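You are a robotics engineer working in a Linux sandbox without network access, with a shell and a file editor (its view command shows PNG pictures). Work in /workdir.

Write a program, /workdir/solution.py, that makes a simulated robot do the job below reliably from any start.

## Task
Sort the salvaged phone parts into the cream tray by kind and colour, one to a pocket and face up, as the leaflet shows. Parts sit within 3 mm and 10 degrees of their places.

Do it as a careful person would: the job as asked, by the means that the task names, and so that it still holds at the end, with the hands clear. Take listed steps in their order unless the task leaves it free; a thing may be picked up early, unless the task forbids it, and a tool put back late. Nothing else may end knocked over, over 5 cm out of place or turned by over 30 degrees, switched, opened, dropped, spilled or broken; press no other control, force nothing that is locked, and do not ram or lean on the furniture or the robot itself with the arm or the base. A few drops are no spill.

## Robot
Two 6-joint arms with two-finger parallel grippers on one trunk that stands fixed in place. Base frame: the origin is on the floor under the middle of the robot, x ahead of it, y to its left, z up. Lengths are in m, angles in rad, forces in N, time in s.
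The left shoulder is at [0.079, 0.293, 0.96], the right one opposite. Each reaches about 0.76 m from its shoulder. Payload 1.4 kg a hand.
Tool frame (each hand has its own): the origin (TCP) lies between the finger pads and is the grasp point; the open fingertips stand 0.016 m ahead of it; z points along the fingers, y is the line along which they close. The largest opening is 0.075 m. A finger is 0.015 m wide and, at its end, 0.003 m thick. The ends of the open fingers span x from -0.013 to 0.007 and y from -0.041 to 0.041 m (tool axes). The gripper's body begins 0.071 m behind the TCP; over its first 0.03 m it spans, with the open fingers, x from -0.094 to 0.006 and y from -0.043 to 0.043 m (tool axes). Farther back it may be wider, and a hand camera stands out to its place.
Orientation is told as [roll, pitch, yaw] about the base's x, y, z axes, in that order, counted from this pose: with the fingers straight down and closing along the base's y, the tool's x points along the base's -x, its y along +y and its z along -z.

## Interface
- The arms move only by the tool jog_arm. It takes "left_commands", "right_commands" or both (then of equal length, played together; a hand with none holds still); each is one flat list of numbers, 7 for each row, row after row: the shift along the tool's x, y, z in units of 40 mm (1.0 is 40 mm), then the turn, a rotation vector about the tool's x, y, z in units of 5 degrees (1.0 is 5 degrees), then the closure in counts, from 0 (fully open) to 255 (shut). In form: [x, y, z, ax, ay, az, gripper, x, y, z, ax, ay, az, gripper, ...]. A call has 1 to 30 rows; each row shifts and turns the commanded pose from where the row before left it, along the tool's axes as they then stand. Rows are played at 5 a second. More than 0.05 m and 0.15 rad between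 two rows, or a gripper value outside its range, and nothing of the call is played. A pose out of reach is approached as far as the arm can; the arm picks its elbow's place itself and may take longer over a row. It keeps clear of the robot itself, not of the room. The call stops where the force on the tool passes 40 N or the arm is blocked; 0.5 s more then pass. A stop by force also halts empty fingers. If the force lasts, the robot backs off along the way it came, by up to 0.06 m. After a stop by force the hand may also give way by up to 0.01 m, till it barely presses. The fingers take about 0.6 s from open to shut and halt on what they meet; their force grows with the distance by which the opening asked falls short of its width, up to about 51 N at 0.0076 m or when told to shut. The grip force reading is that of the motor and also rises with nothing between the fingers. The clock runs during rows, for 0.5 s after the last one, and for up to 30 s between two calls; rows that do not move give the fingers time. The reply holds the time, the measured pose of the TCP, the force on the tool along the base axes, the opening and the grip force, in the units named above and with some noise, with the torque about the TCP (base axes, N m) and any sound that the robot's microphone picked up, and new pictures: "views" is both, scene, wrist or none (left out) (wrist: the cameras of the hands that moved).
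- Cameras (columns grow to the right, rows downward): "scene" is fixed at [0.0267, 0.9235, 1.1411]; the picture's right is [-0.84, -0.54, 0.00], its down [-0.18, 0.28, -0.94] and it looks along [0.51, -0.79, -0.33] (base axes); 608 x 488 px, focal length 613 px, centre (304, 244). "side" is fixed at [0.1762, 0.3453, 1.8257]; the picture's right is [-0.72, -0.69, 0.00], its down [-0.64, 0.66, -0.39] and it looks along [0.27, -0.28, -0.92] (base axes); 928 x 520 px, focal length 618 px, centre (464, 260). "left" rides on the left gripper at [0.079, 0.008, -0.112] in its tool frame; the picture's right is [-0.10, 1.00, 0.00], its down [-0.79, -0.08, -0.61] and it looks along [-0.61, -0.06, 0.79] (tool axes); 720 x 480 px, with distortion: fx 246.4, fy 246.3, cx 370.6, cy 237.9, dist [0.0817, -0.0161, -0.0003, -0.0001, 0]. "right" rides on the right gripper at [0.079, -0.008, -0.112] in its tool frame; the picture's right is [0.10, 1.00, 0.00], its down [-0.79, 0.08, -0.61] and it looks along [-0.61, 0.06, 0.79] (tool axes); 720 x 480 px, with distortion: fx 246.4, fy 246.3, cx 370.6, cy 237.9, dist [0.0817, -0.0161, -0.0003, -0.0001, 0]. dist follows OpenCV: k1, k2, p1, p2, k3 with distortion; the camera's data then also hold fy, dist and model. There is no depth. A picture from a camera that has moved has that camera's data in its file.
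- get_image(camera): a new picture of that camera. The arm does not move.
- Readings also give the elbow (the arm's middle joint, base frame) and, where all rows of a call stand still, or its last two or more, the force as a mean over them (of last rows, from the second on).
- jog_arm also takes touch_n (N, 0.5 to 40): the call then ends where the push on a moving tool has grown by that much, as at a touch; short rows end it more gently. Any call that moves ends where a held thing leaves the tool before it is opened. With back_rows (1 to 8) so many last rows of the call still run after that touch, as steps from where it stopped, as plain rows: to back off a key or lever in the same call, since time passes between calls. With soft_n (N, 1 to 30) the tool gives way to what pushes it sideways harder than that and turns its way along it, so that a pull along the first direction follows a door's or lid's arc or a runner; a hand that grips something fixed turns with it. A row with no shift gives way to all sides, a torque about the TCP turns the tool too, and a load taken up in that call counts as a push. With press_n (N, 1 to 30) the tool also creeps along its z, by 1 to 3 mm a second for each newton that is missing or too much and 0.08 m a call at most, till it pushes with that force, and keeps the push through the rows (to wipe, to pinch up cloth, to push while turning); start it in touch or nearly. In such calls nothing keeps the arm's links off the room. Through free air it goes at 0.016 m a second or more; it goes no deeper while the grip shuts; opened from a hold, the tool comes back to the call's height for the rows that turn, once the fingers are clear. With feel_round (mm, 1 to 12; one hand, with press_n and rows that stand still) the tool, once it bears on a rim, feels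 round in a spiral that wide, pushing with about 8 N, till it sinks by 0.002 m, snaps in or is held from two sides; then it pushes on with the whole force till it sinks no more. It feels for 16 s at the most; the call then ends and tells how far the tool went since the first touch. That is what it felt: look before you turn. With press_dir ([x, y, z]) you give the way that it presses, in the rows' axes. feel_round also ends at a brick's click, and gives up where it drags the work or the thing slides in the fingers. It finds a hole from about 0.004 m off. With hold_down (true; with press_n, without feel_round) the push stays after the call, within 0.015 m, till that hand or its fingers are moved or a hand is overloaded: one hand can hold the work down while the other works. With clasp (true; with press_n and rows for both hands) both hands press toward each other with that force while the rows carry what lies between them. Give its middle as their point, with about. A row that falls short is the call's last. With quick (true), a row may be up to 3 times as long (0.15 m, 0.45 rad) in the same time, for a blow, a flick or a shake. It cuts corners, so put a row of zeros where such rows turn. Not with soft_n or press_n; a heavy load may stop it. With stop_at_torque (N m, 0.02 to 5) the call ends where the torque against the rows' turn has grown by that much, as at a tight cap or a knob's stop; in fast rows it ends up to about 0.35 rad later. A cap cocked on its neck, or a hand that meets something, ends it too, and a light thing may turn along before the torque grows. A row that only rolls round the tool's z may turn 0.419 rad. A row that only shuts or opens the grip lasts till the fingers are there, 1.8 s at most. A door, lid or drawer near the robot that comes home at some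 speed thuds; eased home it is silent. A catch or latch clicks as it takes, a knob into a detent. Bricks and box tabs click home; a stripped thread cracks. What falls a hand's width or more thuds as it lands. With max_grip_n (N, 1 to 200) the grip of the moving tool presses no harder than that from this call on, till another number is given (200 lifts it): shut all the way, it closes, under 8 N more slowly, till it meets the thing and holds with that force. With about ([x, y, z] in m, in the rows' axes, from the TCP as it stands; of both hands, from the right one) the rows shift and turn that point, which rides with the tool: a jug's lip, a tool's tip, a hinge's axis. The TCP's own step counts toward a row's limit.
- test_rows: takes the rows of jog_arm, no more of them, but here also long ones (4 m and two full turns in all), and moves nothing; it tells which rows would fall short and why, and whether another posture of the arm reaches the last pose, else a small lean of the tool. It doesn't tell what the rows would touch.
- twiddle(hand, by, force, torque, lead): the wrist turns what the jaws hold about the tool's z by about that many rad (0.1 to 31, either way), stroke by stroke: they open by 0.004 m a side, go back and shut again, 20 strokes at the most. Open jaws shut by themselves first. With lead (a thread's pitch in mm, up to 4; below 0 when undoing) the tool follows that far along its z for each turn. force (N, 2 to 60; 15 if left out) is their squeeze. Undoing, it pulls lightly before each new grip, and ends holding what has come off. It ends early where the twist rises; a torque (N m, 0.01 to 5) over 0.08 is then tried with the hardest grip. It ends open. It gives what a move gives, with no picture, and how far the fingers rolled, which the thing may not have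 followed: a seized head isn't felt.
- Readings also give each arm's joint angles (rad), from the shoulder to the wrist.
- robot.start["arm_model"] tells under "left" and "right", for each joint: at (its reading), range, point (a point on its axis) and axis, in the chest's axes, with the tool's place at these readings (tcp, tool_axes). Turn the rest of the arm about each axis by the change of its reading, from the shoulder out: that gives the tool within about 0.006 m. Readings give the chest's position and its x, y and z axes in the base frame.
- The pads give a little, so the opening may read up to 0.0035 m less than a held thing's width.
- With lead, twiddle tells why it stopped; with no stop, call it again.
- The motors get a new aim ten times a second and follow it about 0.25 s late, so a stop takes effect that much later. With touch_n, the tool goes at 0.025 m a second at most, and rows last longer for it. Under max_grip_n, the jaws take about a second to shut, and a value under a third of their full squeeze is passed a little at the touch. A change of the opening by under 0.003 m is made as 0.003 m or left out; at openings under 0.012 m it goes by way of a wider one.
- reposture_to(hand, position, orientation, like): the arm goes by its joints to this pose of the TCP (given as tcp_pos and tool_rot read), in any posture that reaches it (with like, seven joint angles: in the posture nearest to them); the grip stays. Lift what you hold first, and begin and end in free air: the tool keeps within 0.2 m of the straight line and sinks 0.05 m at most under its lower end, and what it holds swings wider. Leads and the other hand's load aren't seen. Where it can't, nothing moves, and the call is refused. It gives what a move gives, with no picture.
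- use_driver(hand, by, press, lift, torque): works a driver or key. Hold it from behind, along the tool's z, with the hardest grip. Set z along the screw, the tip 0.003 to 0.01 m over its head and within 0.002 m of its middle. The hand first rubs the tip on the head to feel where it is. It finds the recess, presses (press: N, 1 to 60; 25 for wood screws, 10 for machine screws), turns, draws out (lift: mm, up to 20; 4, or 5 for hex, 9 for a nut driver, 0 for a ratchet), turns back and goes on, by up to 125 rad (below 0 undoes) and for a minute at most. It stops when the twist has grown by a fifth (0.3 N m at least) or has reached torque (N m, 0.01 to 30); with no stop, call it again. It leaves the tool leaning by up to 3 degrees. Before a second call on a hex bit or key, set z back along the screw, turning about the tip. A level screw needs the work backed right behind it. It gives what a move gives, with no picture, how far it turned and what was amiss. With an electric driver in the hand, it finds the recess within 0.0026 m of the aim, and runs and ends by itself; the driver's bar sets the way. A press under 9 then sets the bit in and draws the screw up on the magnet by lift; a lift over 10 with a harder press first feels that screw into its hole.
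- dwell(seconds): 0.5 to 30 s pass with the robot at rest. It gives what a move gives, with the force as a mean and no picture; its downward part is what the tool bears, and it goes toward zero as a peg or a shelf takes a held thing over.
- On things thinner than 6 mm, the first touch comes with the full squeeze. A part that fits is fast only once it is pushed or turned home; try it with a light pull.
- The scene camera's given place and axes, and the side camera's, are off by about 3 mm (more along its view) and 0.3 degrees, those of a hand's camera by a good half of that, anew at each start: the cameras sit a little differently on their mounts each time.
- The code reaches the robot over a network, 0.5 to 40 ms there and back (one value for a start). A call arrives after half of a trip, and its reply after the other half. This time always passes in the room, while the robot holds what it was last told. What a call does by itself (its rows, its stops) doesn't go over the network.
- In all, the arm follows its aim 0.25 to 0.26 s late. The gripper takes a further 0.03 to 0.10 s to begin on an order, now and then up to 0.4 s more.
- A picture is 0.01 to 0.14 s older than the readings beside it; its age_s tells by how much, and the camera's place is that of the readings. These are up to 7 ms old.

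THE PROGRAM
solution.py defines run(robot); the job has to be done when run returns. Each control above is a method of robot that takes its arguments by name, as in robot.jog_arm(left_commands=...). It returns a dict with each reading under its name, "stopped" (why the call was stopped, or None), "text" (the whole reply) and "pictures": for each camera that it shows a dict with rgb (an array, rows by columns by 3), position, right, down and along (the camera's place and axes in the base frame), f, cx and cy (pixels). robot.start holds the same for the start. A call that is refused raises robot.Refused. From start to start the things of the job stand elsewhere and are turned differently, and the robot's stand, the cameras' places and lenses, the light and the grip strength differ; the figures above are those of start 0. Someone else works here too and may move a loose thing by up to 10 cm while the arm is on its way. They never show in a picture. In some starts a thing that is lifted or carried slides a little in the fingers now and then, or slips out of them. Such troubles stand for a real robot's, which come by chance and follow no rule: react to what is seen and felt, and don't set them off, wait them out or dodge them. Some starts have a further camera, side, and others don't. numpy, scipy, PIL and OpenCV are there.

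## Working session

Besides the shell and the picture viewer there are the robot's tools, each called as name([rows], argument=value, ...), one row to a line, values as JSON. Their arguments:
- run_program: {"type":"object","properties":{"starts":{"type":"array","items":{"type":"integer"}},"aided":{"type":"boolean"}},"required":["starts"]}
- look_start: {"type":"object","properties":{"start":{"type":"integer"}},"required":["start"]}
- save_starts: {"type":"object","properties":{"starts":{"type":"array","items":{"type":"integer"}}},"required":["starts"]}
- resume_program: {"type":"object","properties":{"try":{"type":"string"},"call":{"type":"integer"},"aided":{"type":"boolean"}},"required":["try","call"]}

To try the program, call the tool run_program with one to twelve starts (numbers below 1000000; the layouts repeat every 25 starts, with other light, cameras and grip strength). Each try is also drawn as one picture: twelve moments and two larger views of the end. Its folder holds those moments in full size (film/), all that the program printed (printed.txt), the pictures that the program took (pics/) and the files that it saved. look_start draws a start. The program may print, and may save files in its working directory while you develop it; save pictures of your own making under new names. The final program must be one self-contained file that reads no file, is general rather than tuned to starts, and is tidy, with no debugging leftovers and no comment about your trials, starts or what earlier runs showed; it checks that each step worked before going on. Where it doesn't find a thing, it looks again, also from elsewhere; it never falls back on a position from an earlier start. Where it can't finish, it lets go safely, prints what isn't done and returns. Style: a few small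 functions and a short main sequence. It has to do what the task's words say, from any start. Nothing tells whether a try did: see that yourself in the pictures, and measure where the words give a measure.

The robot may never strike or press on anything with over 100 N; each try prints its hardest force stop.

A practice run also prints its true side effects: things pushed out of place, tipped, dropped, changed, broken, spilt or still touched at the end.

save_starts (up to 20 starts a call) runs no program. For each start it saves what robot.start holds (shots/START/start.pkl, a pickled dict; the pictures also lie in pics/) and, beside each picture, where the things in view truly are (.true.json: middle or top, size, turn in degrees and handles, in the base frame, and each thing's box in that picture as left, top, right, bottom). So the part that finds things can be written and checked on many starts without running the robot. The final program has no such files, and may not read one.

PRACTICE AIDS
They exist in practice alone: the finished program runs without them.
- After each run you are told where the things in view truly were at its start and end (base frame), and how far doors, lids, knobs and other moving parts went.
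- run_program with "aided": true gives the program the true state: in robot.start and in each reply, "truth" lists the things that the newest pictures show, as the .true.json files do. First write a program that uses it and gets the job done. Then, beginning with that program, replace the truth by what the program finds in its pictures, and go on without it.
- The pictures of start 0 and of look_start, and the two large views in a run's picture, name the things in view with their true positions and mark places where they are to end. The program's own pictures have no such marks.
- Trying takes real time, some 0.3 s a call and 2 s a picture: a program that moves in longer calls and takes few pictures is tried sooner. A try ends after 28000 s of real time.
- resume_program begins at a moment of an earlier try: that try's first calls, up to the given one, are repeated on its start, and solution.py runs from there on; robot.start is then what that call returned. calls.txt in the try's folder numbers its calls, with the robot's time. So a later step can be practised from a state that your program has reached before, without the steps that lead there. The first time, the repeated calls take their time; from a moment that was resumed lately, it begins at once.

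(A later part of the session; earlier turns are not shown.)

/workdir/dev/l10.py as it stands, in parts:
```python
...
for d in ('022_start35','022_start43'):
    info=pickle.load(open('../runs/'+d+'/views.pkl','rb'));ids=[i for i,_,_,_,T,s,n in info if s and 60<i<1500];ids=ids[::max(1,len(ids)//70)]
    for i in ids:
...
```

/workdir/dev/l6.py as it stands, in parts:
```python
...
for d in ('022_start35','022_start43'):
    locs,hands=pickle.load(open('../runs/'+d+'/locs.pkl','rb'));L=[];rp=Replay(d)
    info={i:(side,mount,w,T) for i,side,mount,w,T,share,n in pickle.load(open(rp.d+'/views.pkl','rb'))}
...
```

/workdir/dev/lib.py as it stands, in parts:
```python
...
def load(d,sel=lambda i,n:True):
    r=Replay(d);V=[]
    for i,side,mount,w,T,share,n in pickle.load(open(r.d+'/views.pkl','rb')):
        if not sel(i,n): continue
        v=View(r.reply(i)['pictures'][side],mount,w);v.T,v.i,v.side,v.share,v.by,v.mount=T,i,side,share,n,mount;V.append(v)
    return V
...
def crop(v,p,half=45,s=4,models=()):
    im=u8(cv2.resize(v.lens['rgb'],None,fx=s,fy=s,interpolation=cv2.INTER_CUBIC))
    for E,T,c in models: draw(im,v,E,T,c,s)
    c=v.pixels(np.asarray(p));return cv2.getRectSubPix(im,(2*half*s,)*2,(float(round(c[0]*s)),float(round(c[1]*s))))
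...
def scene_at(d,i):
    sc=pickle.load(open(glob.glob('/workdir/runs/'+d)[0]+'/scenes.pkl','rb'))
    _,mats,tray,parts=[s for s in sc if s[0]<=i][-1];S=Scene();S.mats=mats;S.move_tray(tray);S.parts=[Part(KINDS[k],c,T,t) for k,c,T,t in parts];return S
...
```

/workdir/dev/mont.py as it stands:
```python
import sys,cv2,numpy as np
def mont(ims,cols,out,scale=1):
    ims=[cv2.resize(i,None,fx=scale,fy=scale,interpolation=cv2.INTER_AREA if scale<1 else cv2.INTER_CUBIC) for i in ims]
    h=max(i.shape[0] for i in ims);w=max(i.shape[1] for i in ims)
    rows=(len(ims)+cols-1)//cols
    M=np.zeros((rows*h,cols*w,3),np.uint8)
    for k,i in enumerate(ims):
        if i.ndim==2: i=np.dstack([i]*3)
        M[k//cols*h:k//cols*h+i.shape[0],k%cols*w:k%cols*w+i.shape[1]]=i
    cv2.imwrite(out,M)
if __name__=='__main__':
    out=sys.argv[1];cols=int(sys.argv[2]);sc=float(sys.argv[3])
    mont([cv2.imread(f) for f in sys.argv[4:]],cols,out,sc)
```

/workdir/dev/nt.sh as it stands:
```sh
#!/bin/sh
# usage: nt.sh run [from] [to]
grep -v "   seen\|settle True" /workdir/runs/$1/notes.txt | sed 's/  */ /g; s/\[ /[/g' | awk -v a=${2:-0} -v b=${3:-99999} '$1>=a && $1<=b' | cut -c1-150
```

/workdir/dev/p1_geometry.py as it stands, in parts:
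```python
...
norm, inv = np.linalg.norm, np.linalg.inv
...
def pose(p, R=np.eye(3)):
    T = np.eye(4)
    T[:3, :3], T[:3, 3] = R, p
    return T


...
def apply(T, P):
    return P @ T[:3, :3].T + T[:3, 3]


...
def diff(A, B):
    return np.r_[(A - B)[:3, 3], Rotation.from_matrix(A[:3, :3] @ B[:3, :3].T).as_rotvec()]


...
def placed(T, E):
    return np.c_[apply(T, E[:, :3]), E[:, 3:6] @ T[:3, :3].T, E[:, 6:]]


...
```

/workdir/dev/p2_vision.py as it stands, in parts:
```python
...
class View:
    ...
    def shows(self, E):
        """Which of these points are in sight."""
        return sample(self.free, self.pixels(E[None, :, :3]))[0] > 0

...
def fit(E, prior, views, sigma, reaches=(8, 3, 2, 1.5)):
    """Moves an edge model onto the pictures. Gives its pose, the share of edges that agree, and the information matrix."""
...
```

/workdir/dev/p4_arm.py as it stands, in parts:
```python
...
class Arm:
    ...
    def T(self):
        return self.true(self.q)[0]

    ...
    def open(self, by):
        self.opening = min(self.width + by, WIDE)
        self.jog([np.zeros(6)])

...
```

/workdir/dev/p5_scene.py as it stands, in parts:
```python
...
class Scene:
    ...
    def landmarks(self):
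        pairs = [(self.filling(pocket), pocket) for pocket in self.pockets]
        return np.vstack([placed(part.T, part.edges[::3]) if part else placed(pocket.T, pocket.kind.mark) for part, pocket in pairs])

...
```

View /workdir/runs/026_start62/film.png

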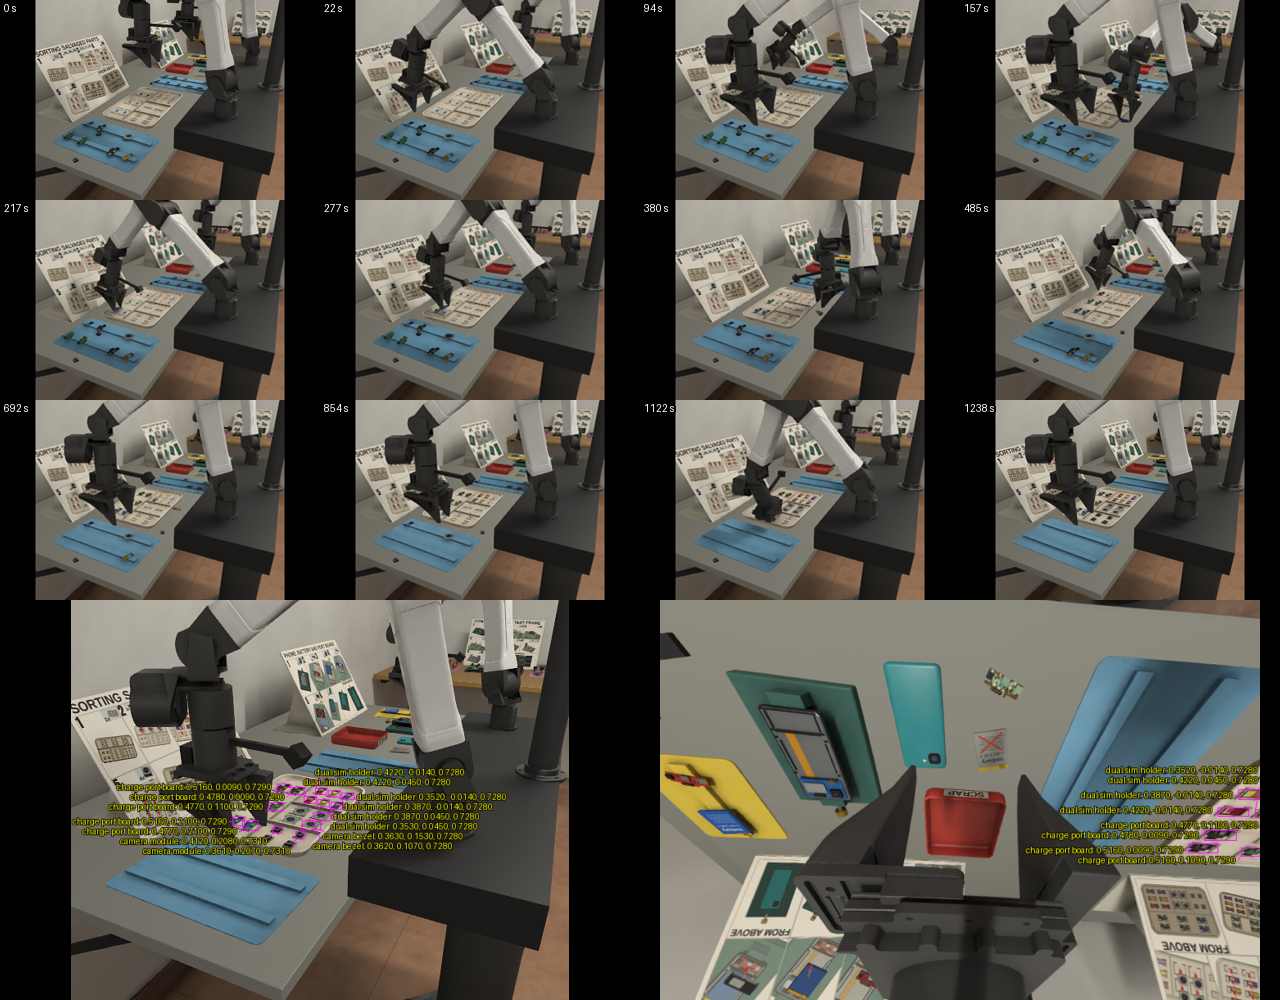

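View /workdir/runs/026_start60/film.png

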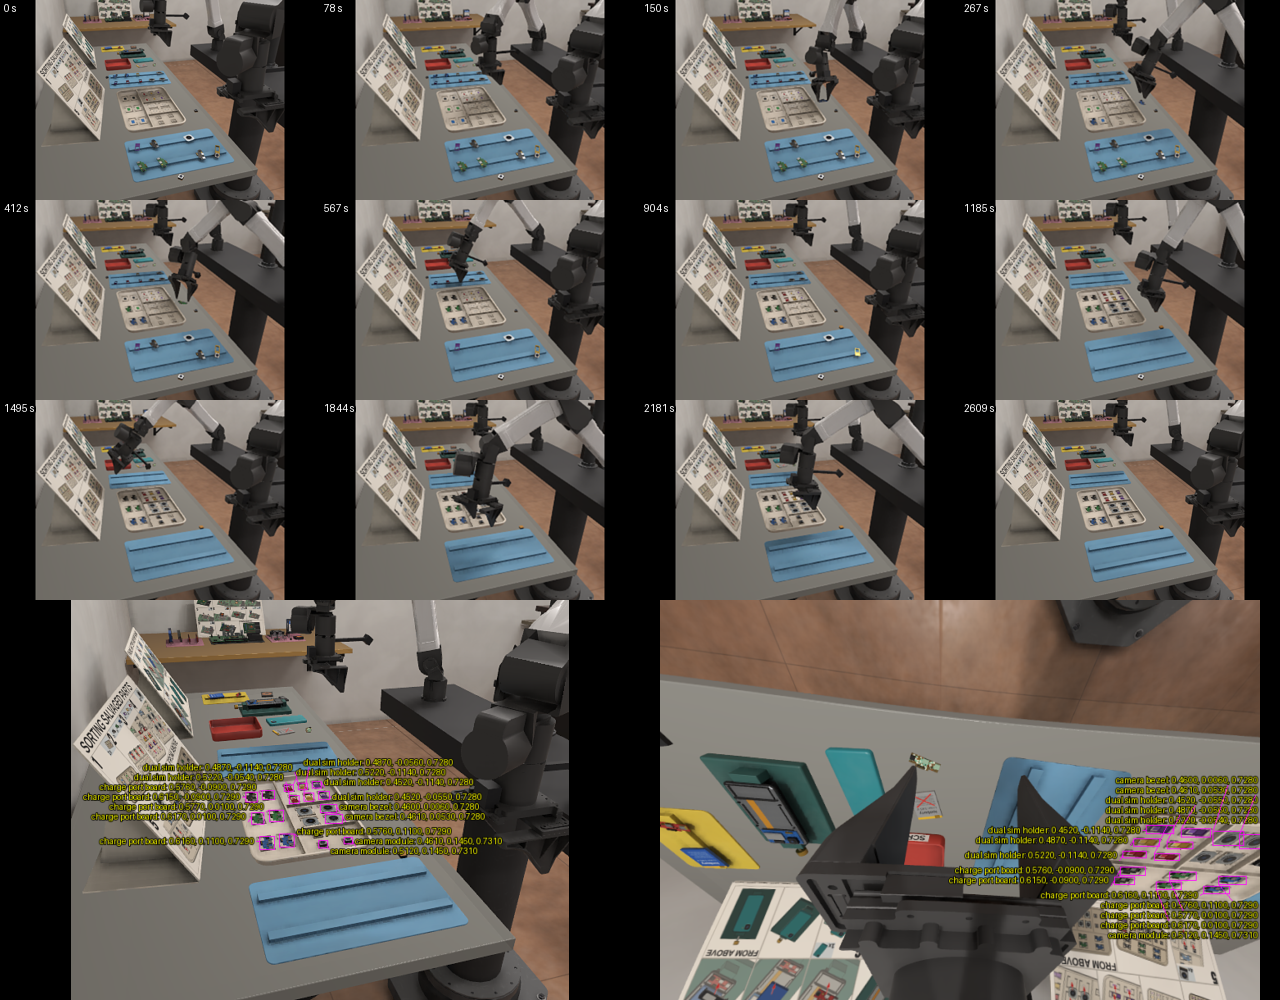

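```bash
cd /workdir/dev; ./nt.sh 026_start60 410 500; ./nt.sh 026_start60 55 80;  ./nt.sh 026_start60 185 215; cat > l12.py <<'E'
from lib import *
d=sys.argv[1];ids=list(map(int,sys.argv[2:]));ims=[]
locs,hands=pickle.load(open('../runs/'+d+'/locs.pkl','rb'));L={l[0]:l for l in locs}
for v in load(d,lambda i,n:ids[0]<=i<=ids[1] if len(ids)==2 else i in ids):
    if v.i in L: im=crop(v,L[v.i][3][:3,3],42,4)
    else: im=crop(v,apply(v.T@inv(v.mount),np.array([0,0,.025])),56,3)
    cv2.putText(im,str(v.i),(3,14),0,.5,(255,255,255));ims.append(im)
mont(ims[:12],4,'m1.png')
E
rm -f m1.png; python l12.py 026_start60 418 444
```

```text
412 obs 0.71 [0.2 0.6 0.3]
418 obs 0.69 [-0.1 0.7 -0.8]
418 RELEASE yellow holder [-0.6 -0.2 3.5 -0.4 -104.9 9. ] tip z 3.9
421 obs 0.72 [-0.1 0.9 -1.3]
421 locate holder yellow share 0.63 moved [-0.6 -0.2 1.1 -26.8] z 1.1 tilt 0.5 | loc 0.72 [-0.1 0.9 -1.3] view 420
421 LIES yellow holder [-1.2 -0.4 1.1 -5.4 -7.9 -17.8] seated
421 PLAN module [-133.1 368.4 -2.3 -482.5 474.3 1081.4] 0.42 ('left', -12, 0, 3) to [-155. 165. 0.] s 1.6
423 locate module black share 0.6 moved [-0. 2. -2.9 -60.5] z -5.2 tilt 36.9 | loc None view 422
426 locate module None share 0.4 moved [-0. 3.4 1.3 220. ] z -3.9 tilt 0.2 | loc None view 425
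429 shut 13.2 tip [-138.6 361.9 6.2]
432 obs 0.74 [0.1 -0.4 -0.8]
432 in hand [-0. -0.2 -0.2 -2.5 -12.7 2.3] 0.51 wide [1.3 -2.5 -15.7] 0.58 view 431
438 obs 0.72 [0.6 -0.5 -1.2]
438 locate module None share 0.0 moved [0. 0. 0. -0.] z -7.0 tilt 0.0 | loc 0.72 [0.6 -0.5 -1.2] view 437
438 FAILED it is not where it was put
438 EXAMINE [-154.7 164.8 -7. ]
444 there module [-186.5 79.8 -7.1 0.3 -2.3 -105.2] 0.83 False
444 there bezel [-81.8 259.5 2.6 14.4 4.7 223.7] 0.67 False
444 there yellow holder [-146.6 203.6 -6.8 5. -5.2 -1593.8] 0.25 False
444 there yellow holder [-160.8 203.6 -6.7 -9. -9.7 1586.6] 0.23 False
444 SURVEY left
466 mats {'left': array([-23., 307., 0.]), 'right': array([-23.2, -323.7, -50. ])}
467 SURVEY right
489 mats {'left': array([-23., 307., 0.]), 'right': array([-23.4, -324.9, -50. ])}
489 EXAMINE [-133.1 368.4 -2.3]
496 there yellow holder [-142.9 355.4 3.6 0. -10.3 -410.4] 0.68 False
496 there bezel [-82.8 260.5 2.2 25.4 16. 230.8] 0.64 False
496 PLAN yellow holder [-142.9 355.4 3.6 0. -10.3 -410.4] 0.68 ('left', 36, 0, 0) to [-42.5 -124.4 0. ] s 0.8
498 refind False share 0.4 1.7 s view 497
498 locate holder yellow share 0.76 moved [0.3 0. 0.3 -3.9] z 3.9 tilt 0.1 | loc 0.4 [-0.7 0.6 -1.7] view 497
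55 locate board blue share 0.58 moved [-0.2 0.3 -0.4 7.2] z 2.6 tilt 0.3 | loc None view 54
57 shut 43.2 tip [36.1 -373.3 0.4]
60 refind False share 0.33 1.4 s view 59
60 obs 0.33 [3.1 5.8 -0.1]
60 in hand [1.2 -0. 0.6 2.5 -0.1 0.5] 0.72 wide [1.2 0.6 -0.2] 0.72 view 59
69 refind False share 0.3 1.9 s view 68
69 obs 0.3 [2.1 6.2 0.7]
69 locate board blue share 0.82 moved [-0.3 -0.7 0.1 11.1] z -6.9 tilt 0.9 | loc 0.3 [2.1 6.2 0.7] view 68
69 LIES blue board [2. -3. 0.1 16.4 -1. 1.5] False
69 PLAN blue board [-153. -13. -6.9 13.7 12. -1569.2] 0.65 ('left', 32, 0, 0) to [86.9 100.3 0. ] s 0.9
72 locate board blue share 0.23 moved [-0.8 -2.8 -0.2 -12.4] z -7.1 tilt 0.2 | loc 0.81 [5.4 -4. -0.3] view 71
72 FAILED it is not there
72 EXAMINE [-153. -13. -6.9]
78 there module [-186.5 79.8 -7.1 0.3 -2.3 -105.2] 0.83 False
78 there blue board [-162. -15.8 -7.5 -1.1 1.4 -1570.5] 0.51 False
78 PLAN blue board [-162. -15.8 -7.5 -1.1 1.4 -1570.5] 0.51 ('left', 32, 0, 0) to [86.9 100.3 0. ] s 0.9
80 locate board blue share 0.8 moved [-0.2 0.3 0.7 -0.6] z -6.8 tilt 0.2 | loc 0.83 [0.1 -0.2 -0.8] view 79
187 obs 0.61 [-0.2 0.8 -1.5]
187 locate board green share 0.68 moved [1.7 0.3 -0.3 -34.2] z -0.3 tilt 0.7 | loc 0.61 [-0.2 0.8 -1.5] view 186
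187 LIES green board [1.4 0.2 -0.3 11.7 3.7 -34.5] seated
187 PLAN green board [40.6 352.6 3.2 7.1 -10.5 -2961.5] 0.41 ('left', 22, 2, 2) to [-155. -10. 785.4] s 3.3
189 locate board green share 0.59 moved [-0.1 0.4 0.5 4.2] z 3.7 tilt 0.7 | loc None view 188
192 locate board green share 0.6 moved [0.1 0.5 0.5 0.4] z 3.5 tilt 0.7 | loc None view 191
195 shut 43.5 tip [41.2 353.4 -0.8]
198 obs 0.66 [0.2 0.5 -0.1]
198 in hand [-0.5 -0.1 -1.1 11.7 -13.1 -13.2] 0.78 wide [-0.2 -1.7 -13.1] 0.78 view 197
203 obs 0.64 [-0.3 0.2 -0.5]
203 locate board black share 0.16 moved [7. -0.8 -0. -87.8] z -7.0 tilt 0.4 | loc 0.64 [-0.3 0.2 -0.5] view 202
203 FAILED it is not where it was put
203 EXAMINE [-154. -11.6 -7. ]
209 there module [-186.5 79.8 -7.1 0.3 -2.3 -105.2] 0.83 False
209 there green board [-157.1 -7.1 -7.2 1.4 10.6 768.8] 0.54 False
209 PLAN green board [-157.1 -7.1 -7.2 1.4 10.6 768.8] 0.54 ('left', 32, 0, 0) to [47.8 0. 0. ] s 0.9
211 locate board green share 0.8 moved [-0.3 -0.2 0.4 -1.6] z -6.8 tilt 0.3 | loc 0.79 [0.6 0.2 -0.5] view 210
214 locate board green share 0.75 moved [-0.2 -0.1 0.1 2.5] z -6.9 tilt 0.3 | loc 0.69 [0.3 0.1 -0.9] view 213
```

View /workdir/dev/m1.png

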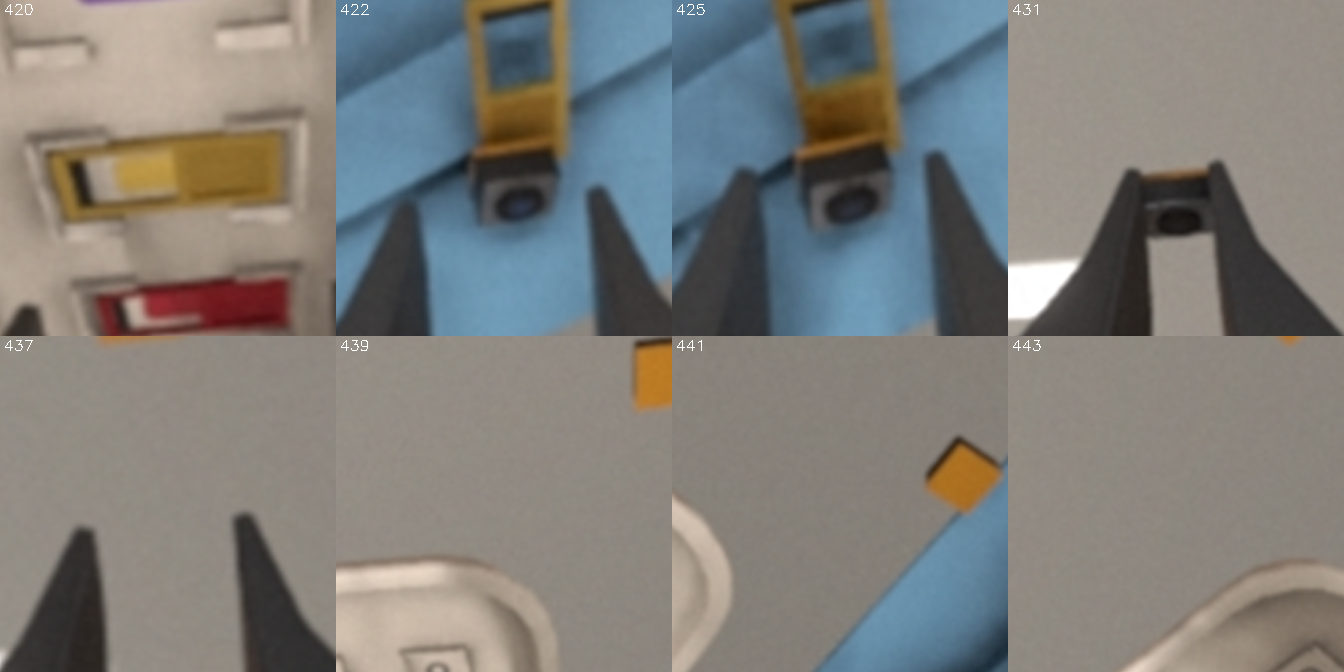

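```bash
cd /workdir/dev; ./nt.sh 026_start60 728 1000 | grep "there module\|PLAN\|locate" | head -40; cat > l13.py <<'E'
from lib import *
d='026_start60'
for i in (59,68,497):
    v,=load(d,lambda j,n:j==i);L=scene_at(d,i).landmarks()
    centre, steepness = pose((v.T @ inv(v.mount))[:3, 3]), v.steepness(L[:, :3]) * v.shows(L)
    L = L[steepness > np.clip(np.sort(steepness)[-80], 0.25, 0.4)]
    for k,re in ((1,(12, 5, 3, 2, 1.5)),(2,(20,8, 5, 3, 2, 1.5)),(3,(30,10, 5, 3, 2, 1.5))):
        T, share, H = fit(placed(inv(centre), L), centre, [v], np.array([0.0025] * 3 + [0.008] * 3)*k, re);print(i,len(L),k,round(share,2),diff(T,centre)*1e3)
E
python l13.py; rm -f m1.png; python l12.py 026_start60 748 758 812 865 875 886 941 990 993 996 1129
```

```text
737 locate module black share 0.7 moved [0.2 0.3 -0. -2.3] z -0.0 tilt 0.8 | loc 0.53 [0.6 0.5 -0.6] view 736
744 there module [-13.8 -81.4 2.9 1.1 -3.5 -2.2] 0.28 False
744 there module [-50.4 -76.8 3.4 -3.3 433.5 35.4] 0.25 False
744 PLAN module [-13.8 -81.4 2.9 1.1 -3.5 -2.2] 0.28 ('left', 32, 0, 0) to [-68.5 97.3 0. ] s 0.5
749 locate module None share 0.34 moved [-1. 3. -0.4 136.2] z 2.5 tilt 18.1 | loc 0.52 [-0.3 0.2 -0.1] view 748
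757 there module [69.2 -3.5 9.8 315.2 -39.3 372.1] 0.33 False
757 there module [-50.4 -76.8 3.4 -3.3 433.5 35.4] 0.25 False
757 PLAN module [69.2 -3.5 9.8 315.2 -39.3 372.1] 0.33 ('right', 39, 0, 0) to [-68.5 97.3 0. ] s 2.4
759 locate module None share 0.3 moved [13.3 0.9 -9.9 -154. ] z -0.1 tilt 0.3 | loc 0.6 [-1.7 -1.1 -0.3] view 758
811 PLAN module [-46.9 -133.7 -0. -3.9 -3.9 1.6] 0.28 ('right', 36, 0, 0) to [-68.5 97.3 0. ] s 0.5
813 locate module None share 0.41 moved [-1.4 -3.7 1.9 2.2] z 1.9 tilt 18.6 | loc 0.53 [-0. 0.2 0.6] view 812
819 there module [-80.4 -138.7 1.6 -252.6 26. -308.1] 0.21 False
819 there module [-11.3 -140.6 2.4 -178.4 283.8 748.3] 0.2 False
864 PLAN module [-81.6 -139.9 2.2 -150.1 240.7 -78.5] 0.28 ('left', 32, 3, 0) to [-68.5 97.3 0. ] s 0.5
866 locate module None share 0.23 moved [2.1 0.3 0.7 72.4] z 3.0 tilt 0.1 | loc 0.5 [-1.8 0.4 -0.9] view 865
874 there module [-46.4 -133.4 2. -9. 254.6 -25.2] 0.29 False
874 PLAN module [-46.4 -133.4 2. -9. 254.6 -25.2] 0.29 ('right', 36, 1, 0) to [-68.5 97.3 0. ] s 0.5
876 locate module None share 0.37 moved [2.9 -2.3 -2. 46.1] z -0.1 tilt 0.4 | loc 0.6 [-1. 0.2 0.5] view 875
882 there module [-43.8 -135. -0.1 2.8 -0.5 -3.2] 0.28 False
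882 PLAN module [-43.8 -135. -0.1 2.8 -0.5 -3.2] 0.28 ('left', 36, 0, 0) to [-68.5 97.3 0. ] s 0.5
887 locate module None share 0.33 moved [-6.8 -2.9 2.8 -34.9] z 2.7 tilt 0.6 | loc 0.53 [-0.4 0.6 -0.5] view 886
940 PLAN module [47.7 18.4 -7.6 -587.8 389.9 847.2] 0.33 ('left', 32, 3, 0) to [-155. 95. 0.] s 4.3
942 locate module None share 0.24 moved [-15.6 6.8 10.7 49. ] z 3.1 tilt 0.2 | loc 0.49 [-0. -0.3 0.5] view 941
992 PLAN module [-44.5 -138.1 0.9 -627.6 -500.3 -8.1] 0.36 ('right', 16, 0, 0) to [-155. -185. 0.] s 1.8
994 locate module None share 0.47 moved [-5.2 4.2 2.4 -147.2] z 3.3 tilt 24.8 | loc 0.63 [-0. 0.5 0.5] view 993
59 95 1 0.33 [-3.2 -5.8  0.1  1.6 -5.2 -8.2]
59 95 2 0.91 [ 8.7  3.4 -0.1 15.8  2.6  0.9]
59 95 3 0.24 [ -1.5   5.   11.5 -38.5  -7.5 -42.8]
68 107 1 0.3 [-2.2 -6.1 -0.7  1.2 -5.7 -9.1]
68 107 2 0.92 [ 9.5  3.  -0.6 14.6  2.9 -1.1]
68 107 3 0.92 [ 9.6  3.  -0.6 14.9  2.9 -1. ]
497 48 1 0.4 [ 0.5 -0.5  2.3 -5.   0.   2.2]
497 48 2 0.43 [  2.6  -5.1  13.7 -27.3  13.5   3.7]
497 48 3 0.53 [  5.1  -1.4  14.  -48.6  72.8  19.4]
```

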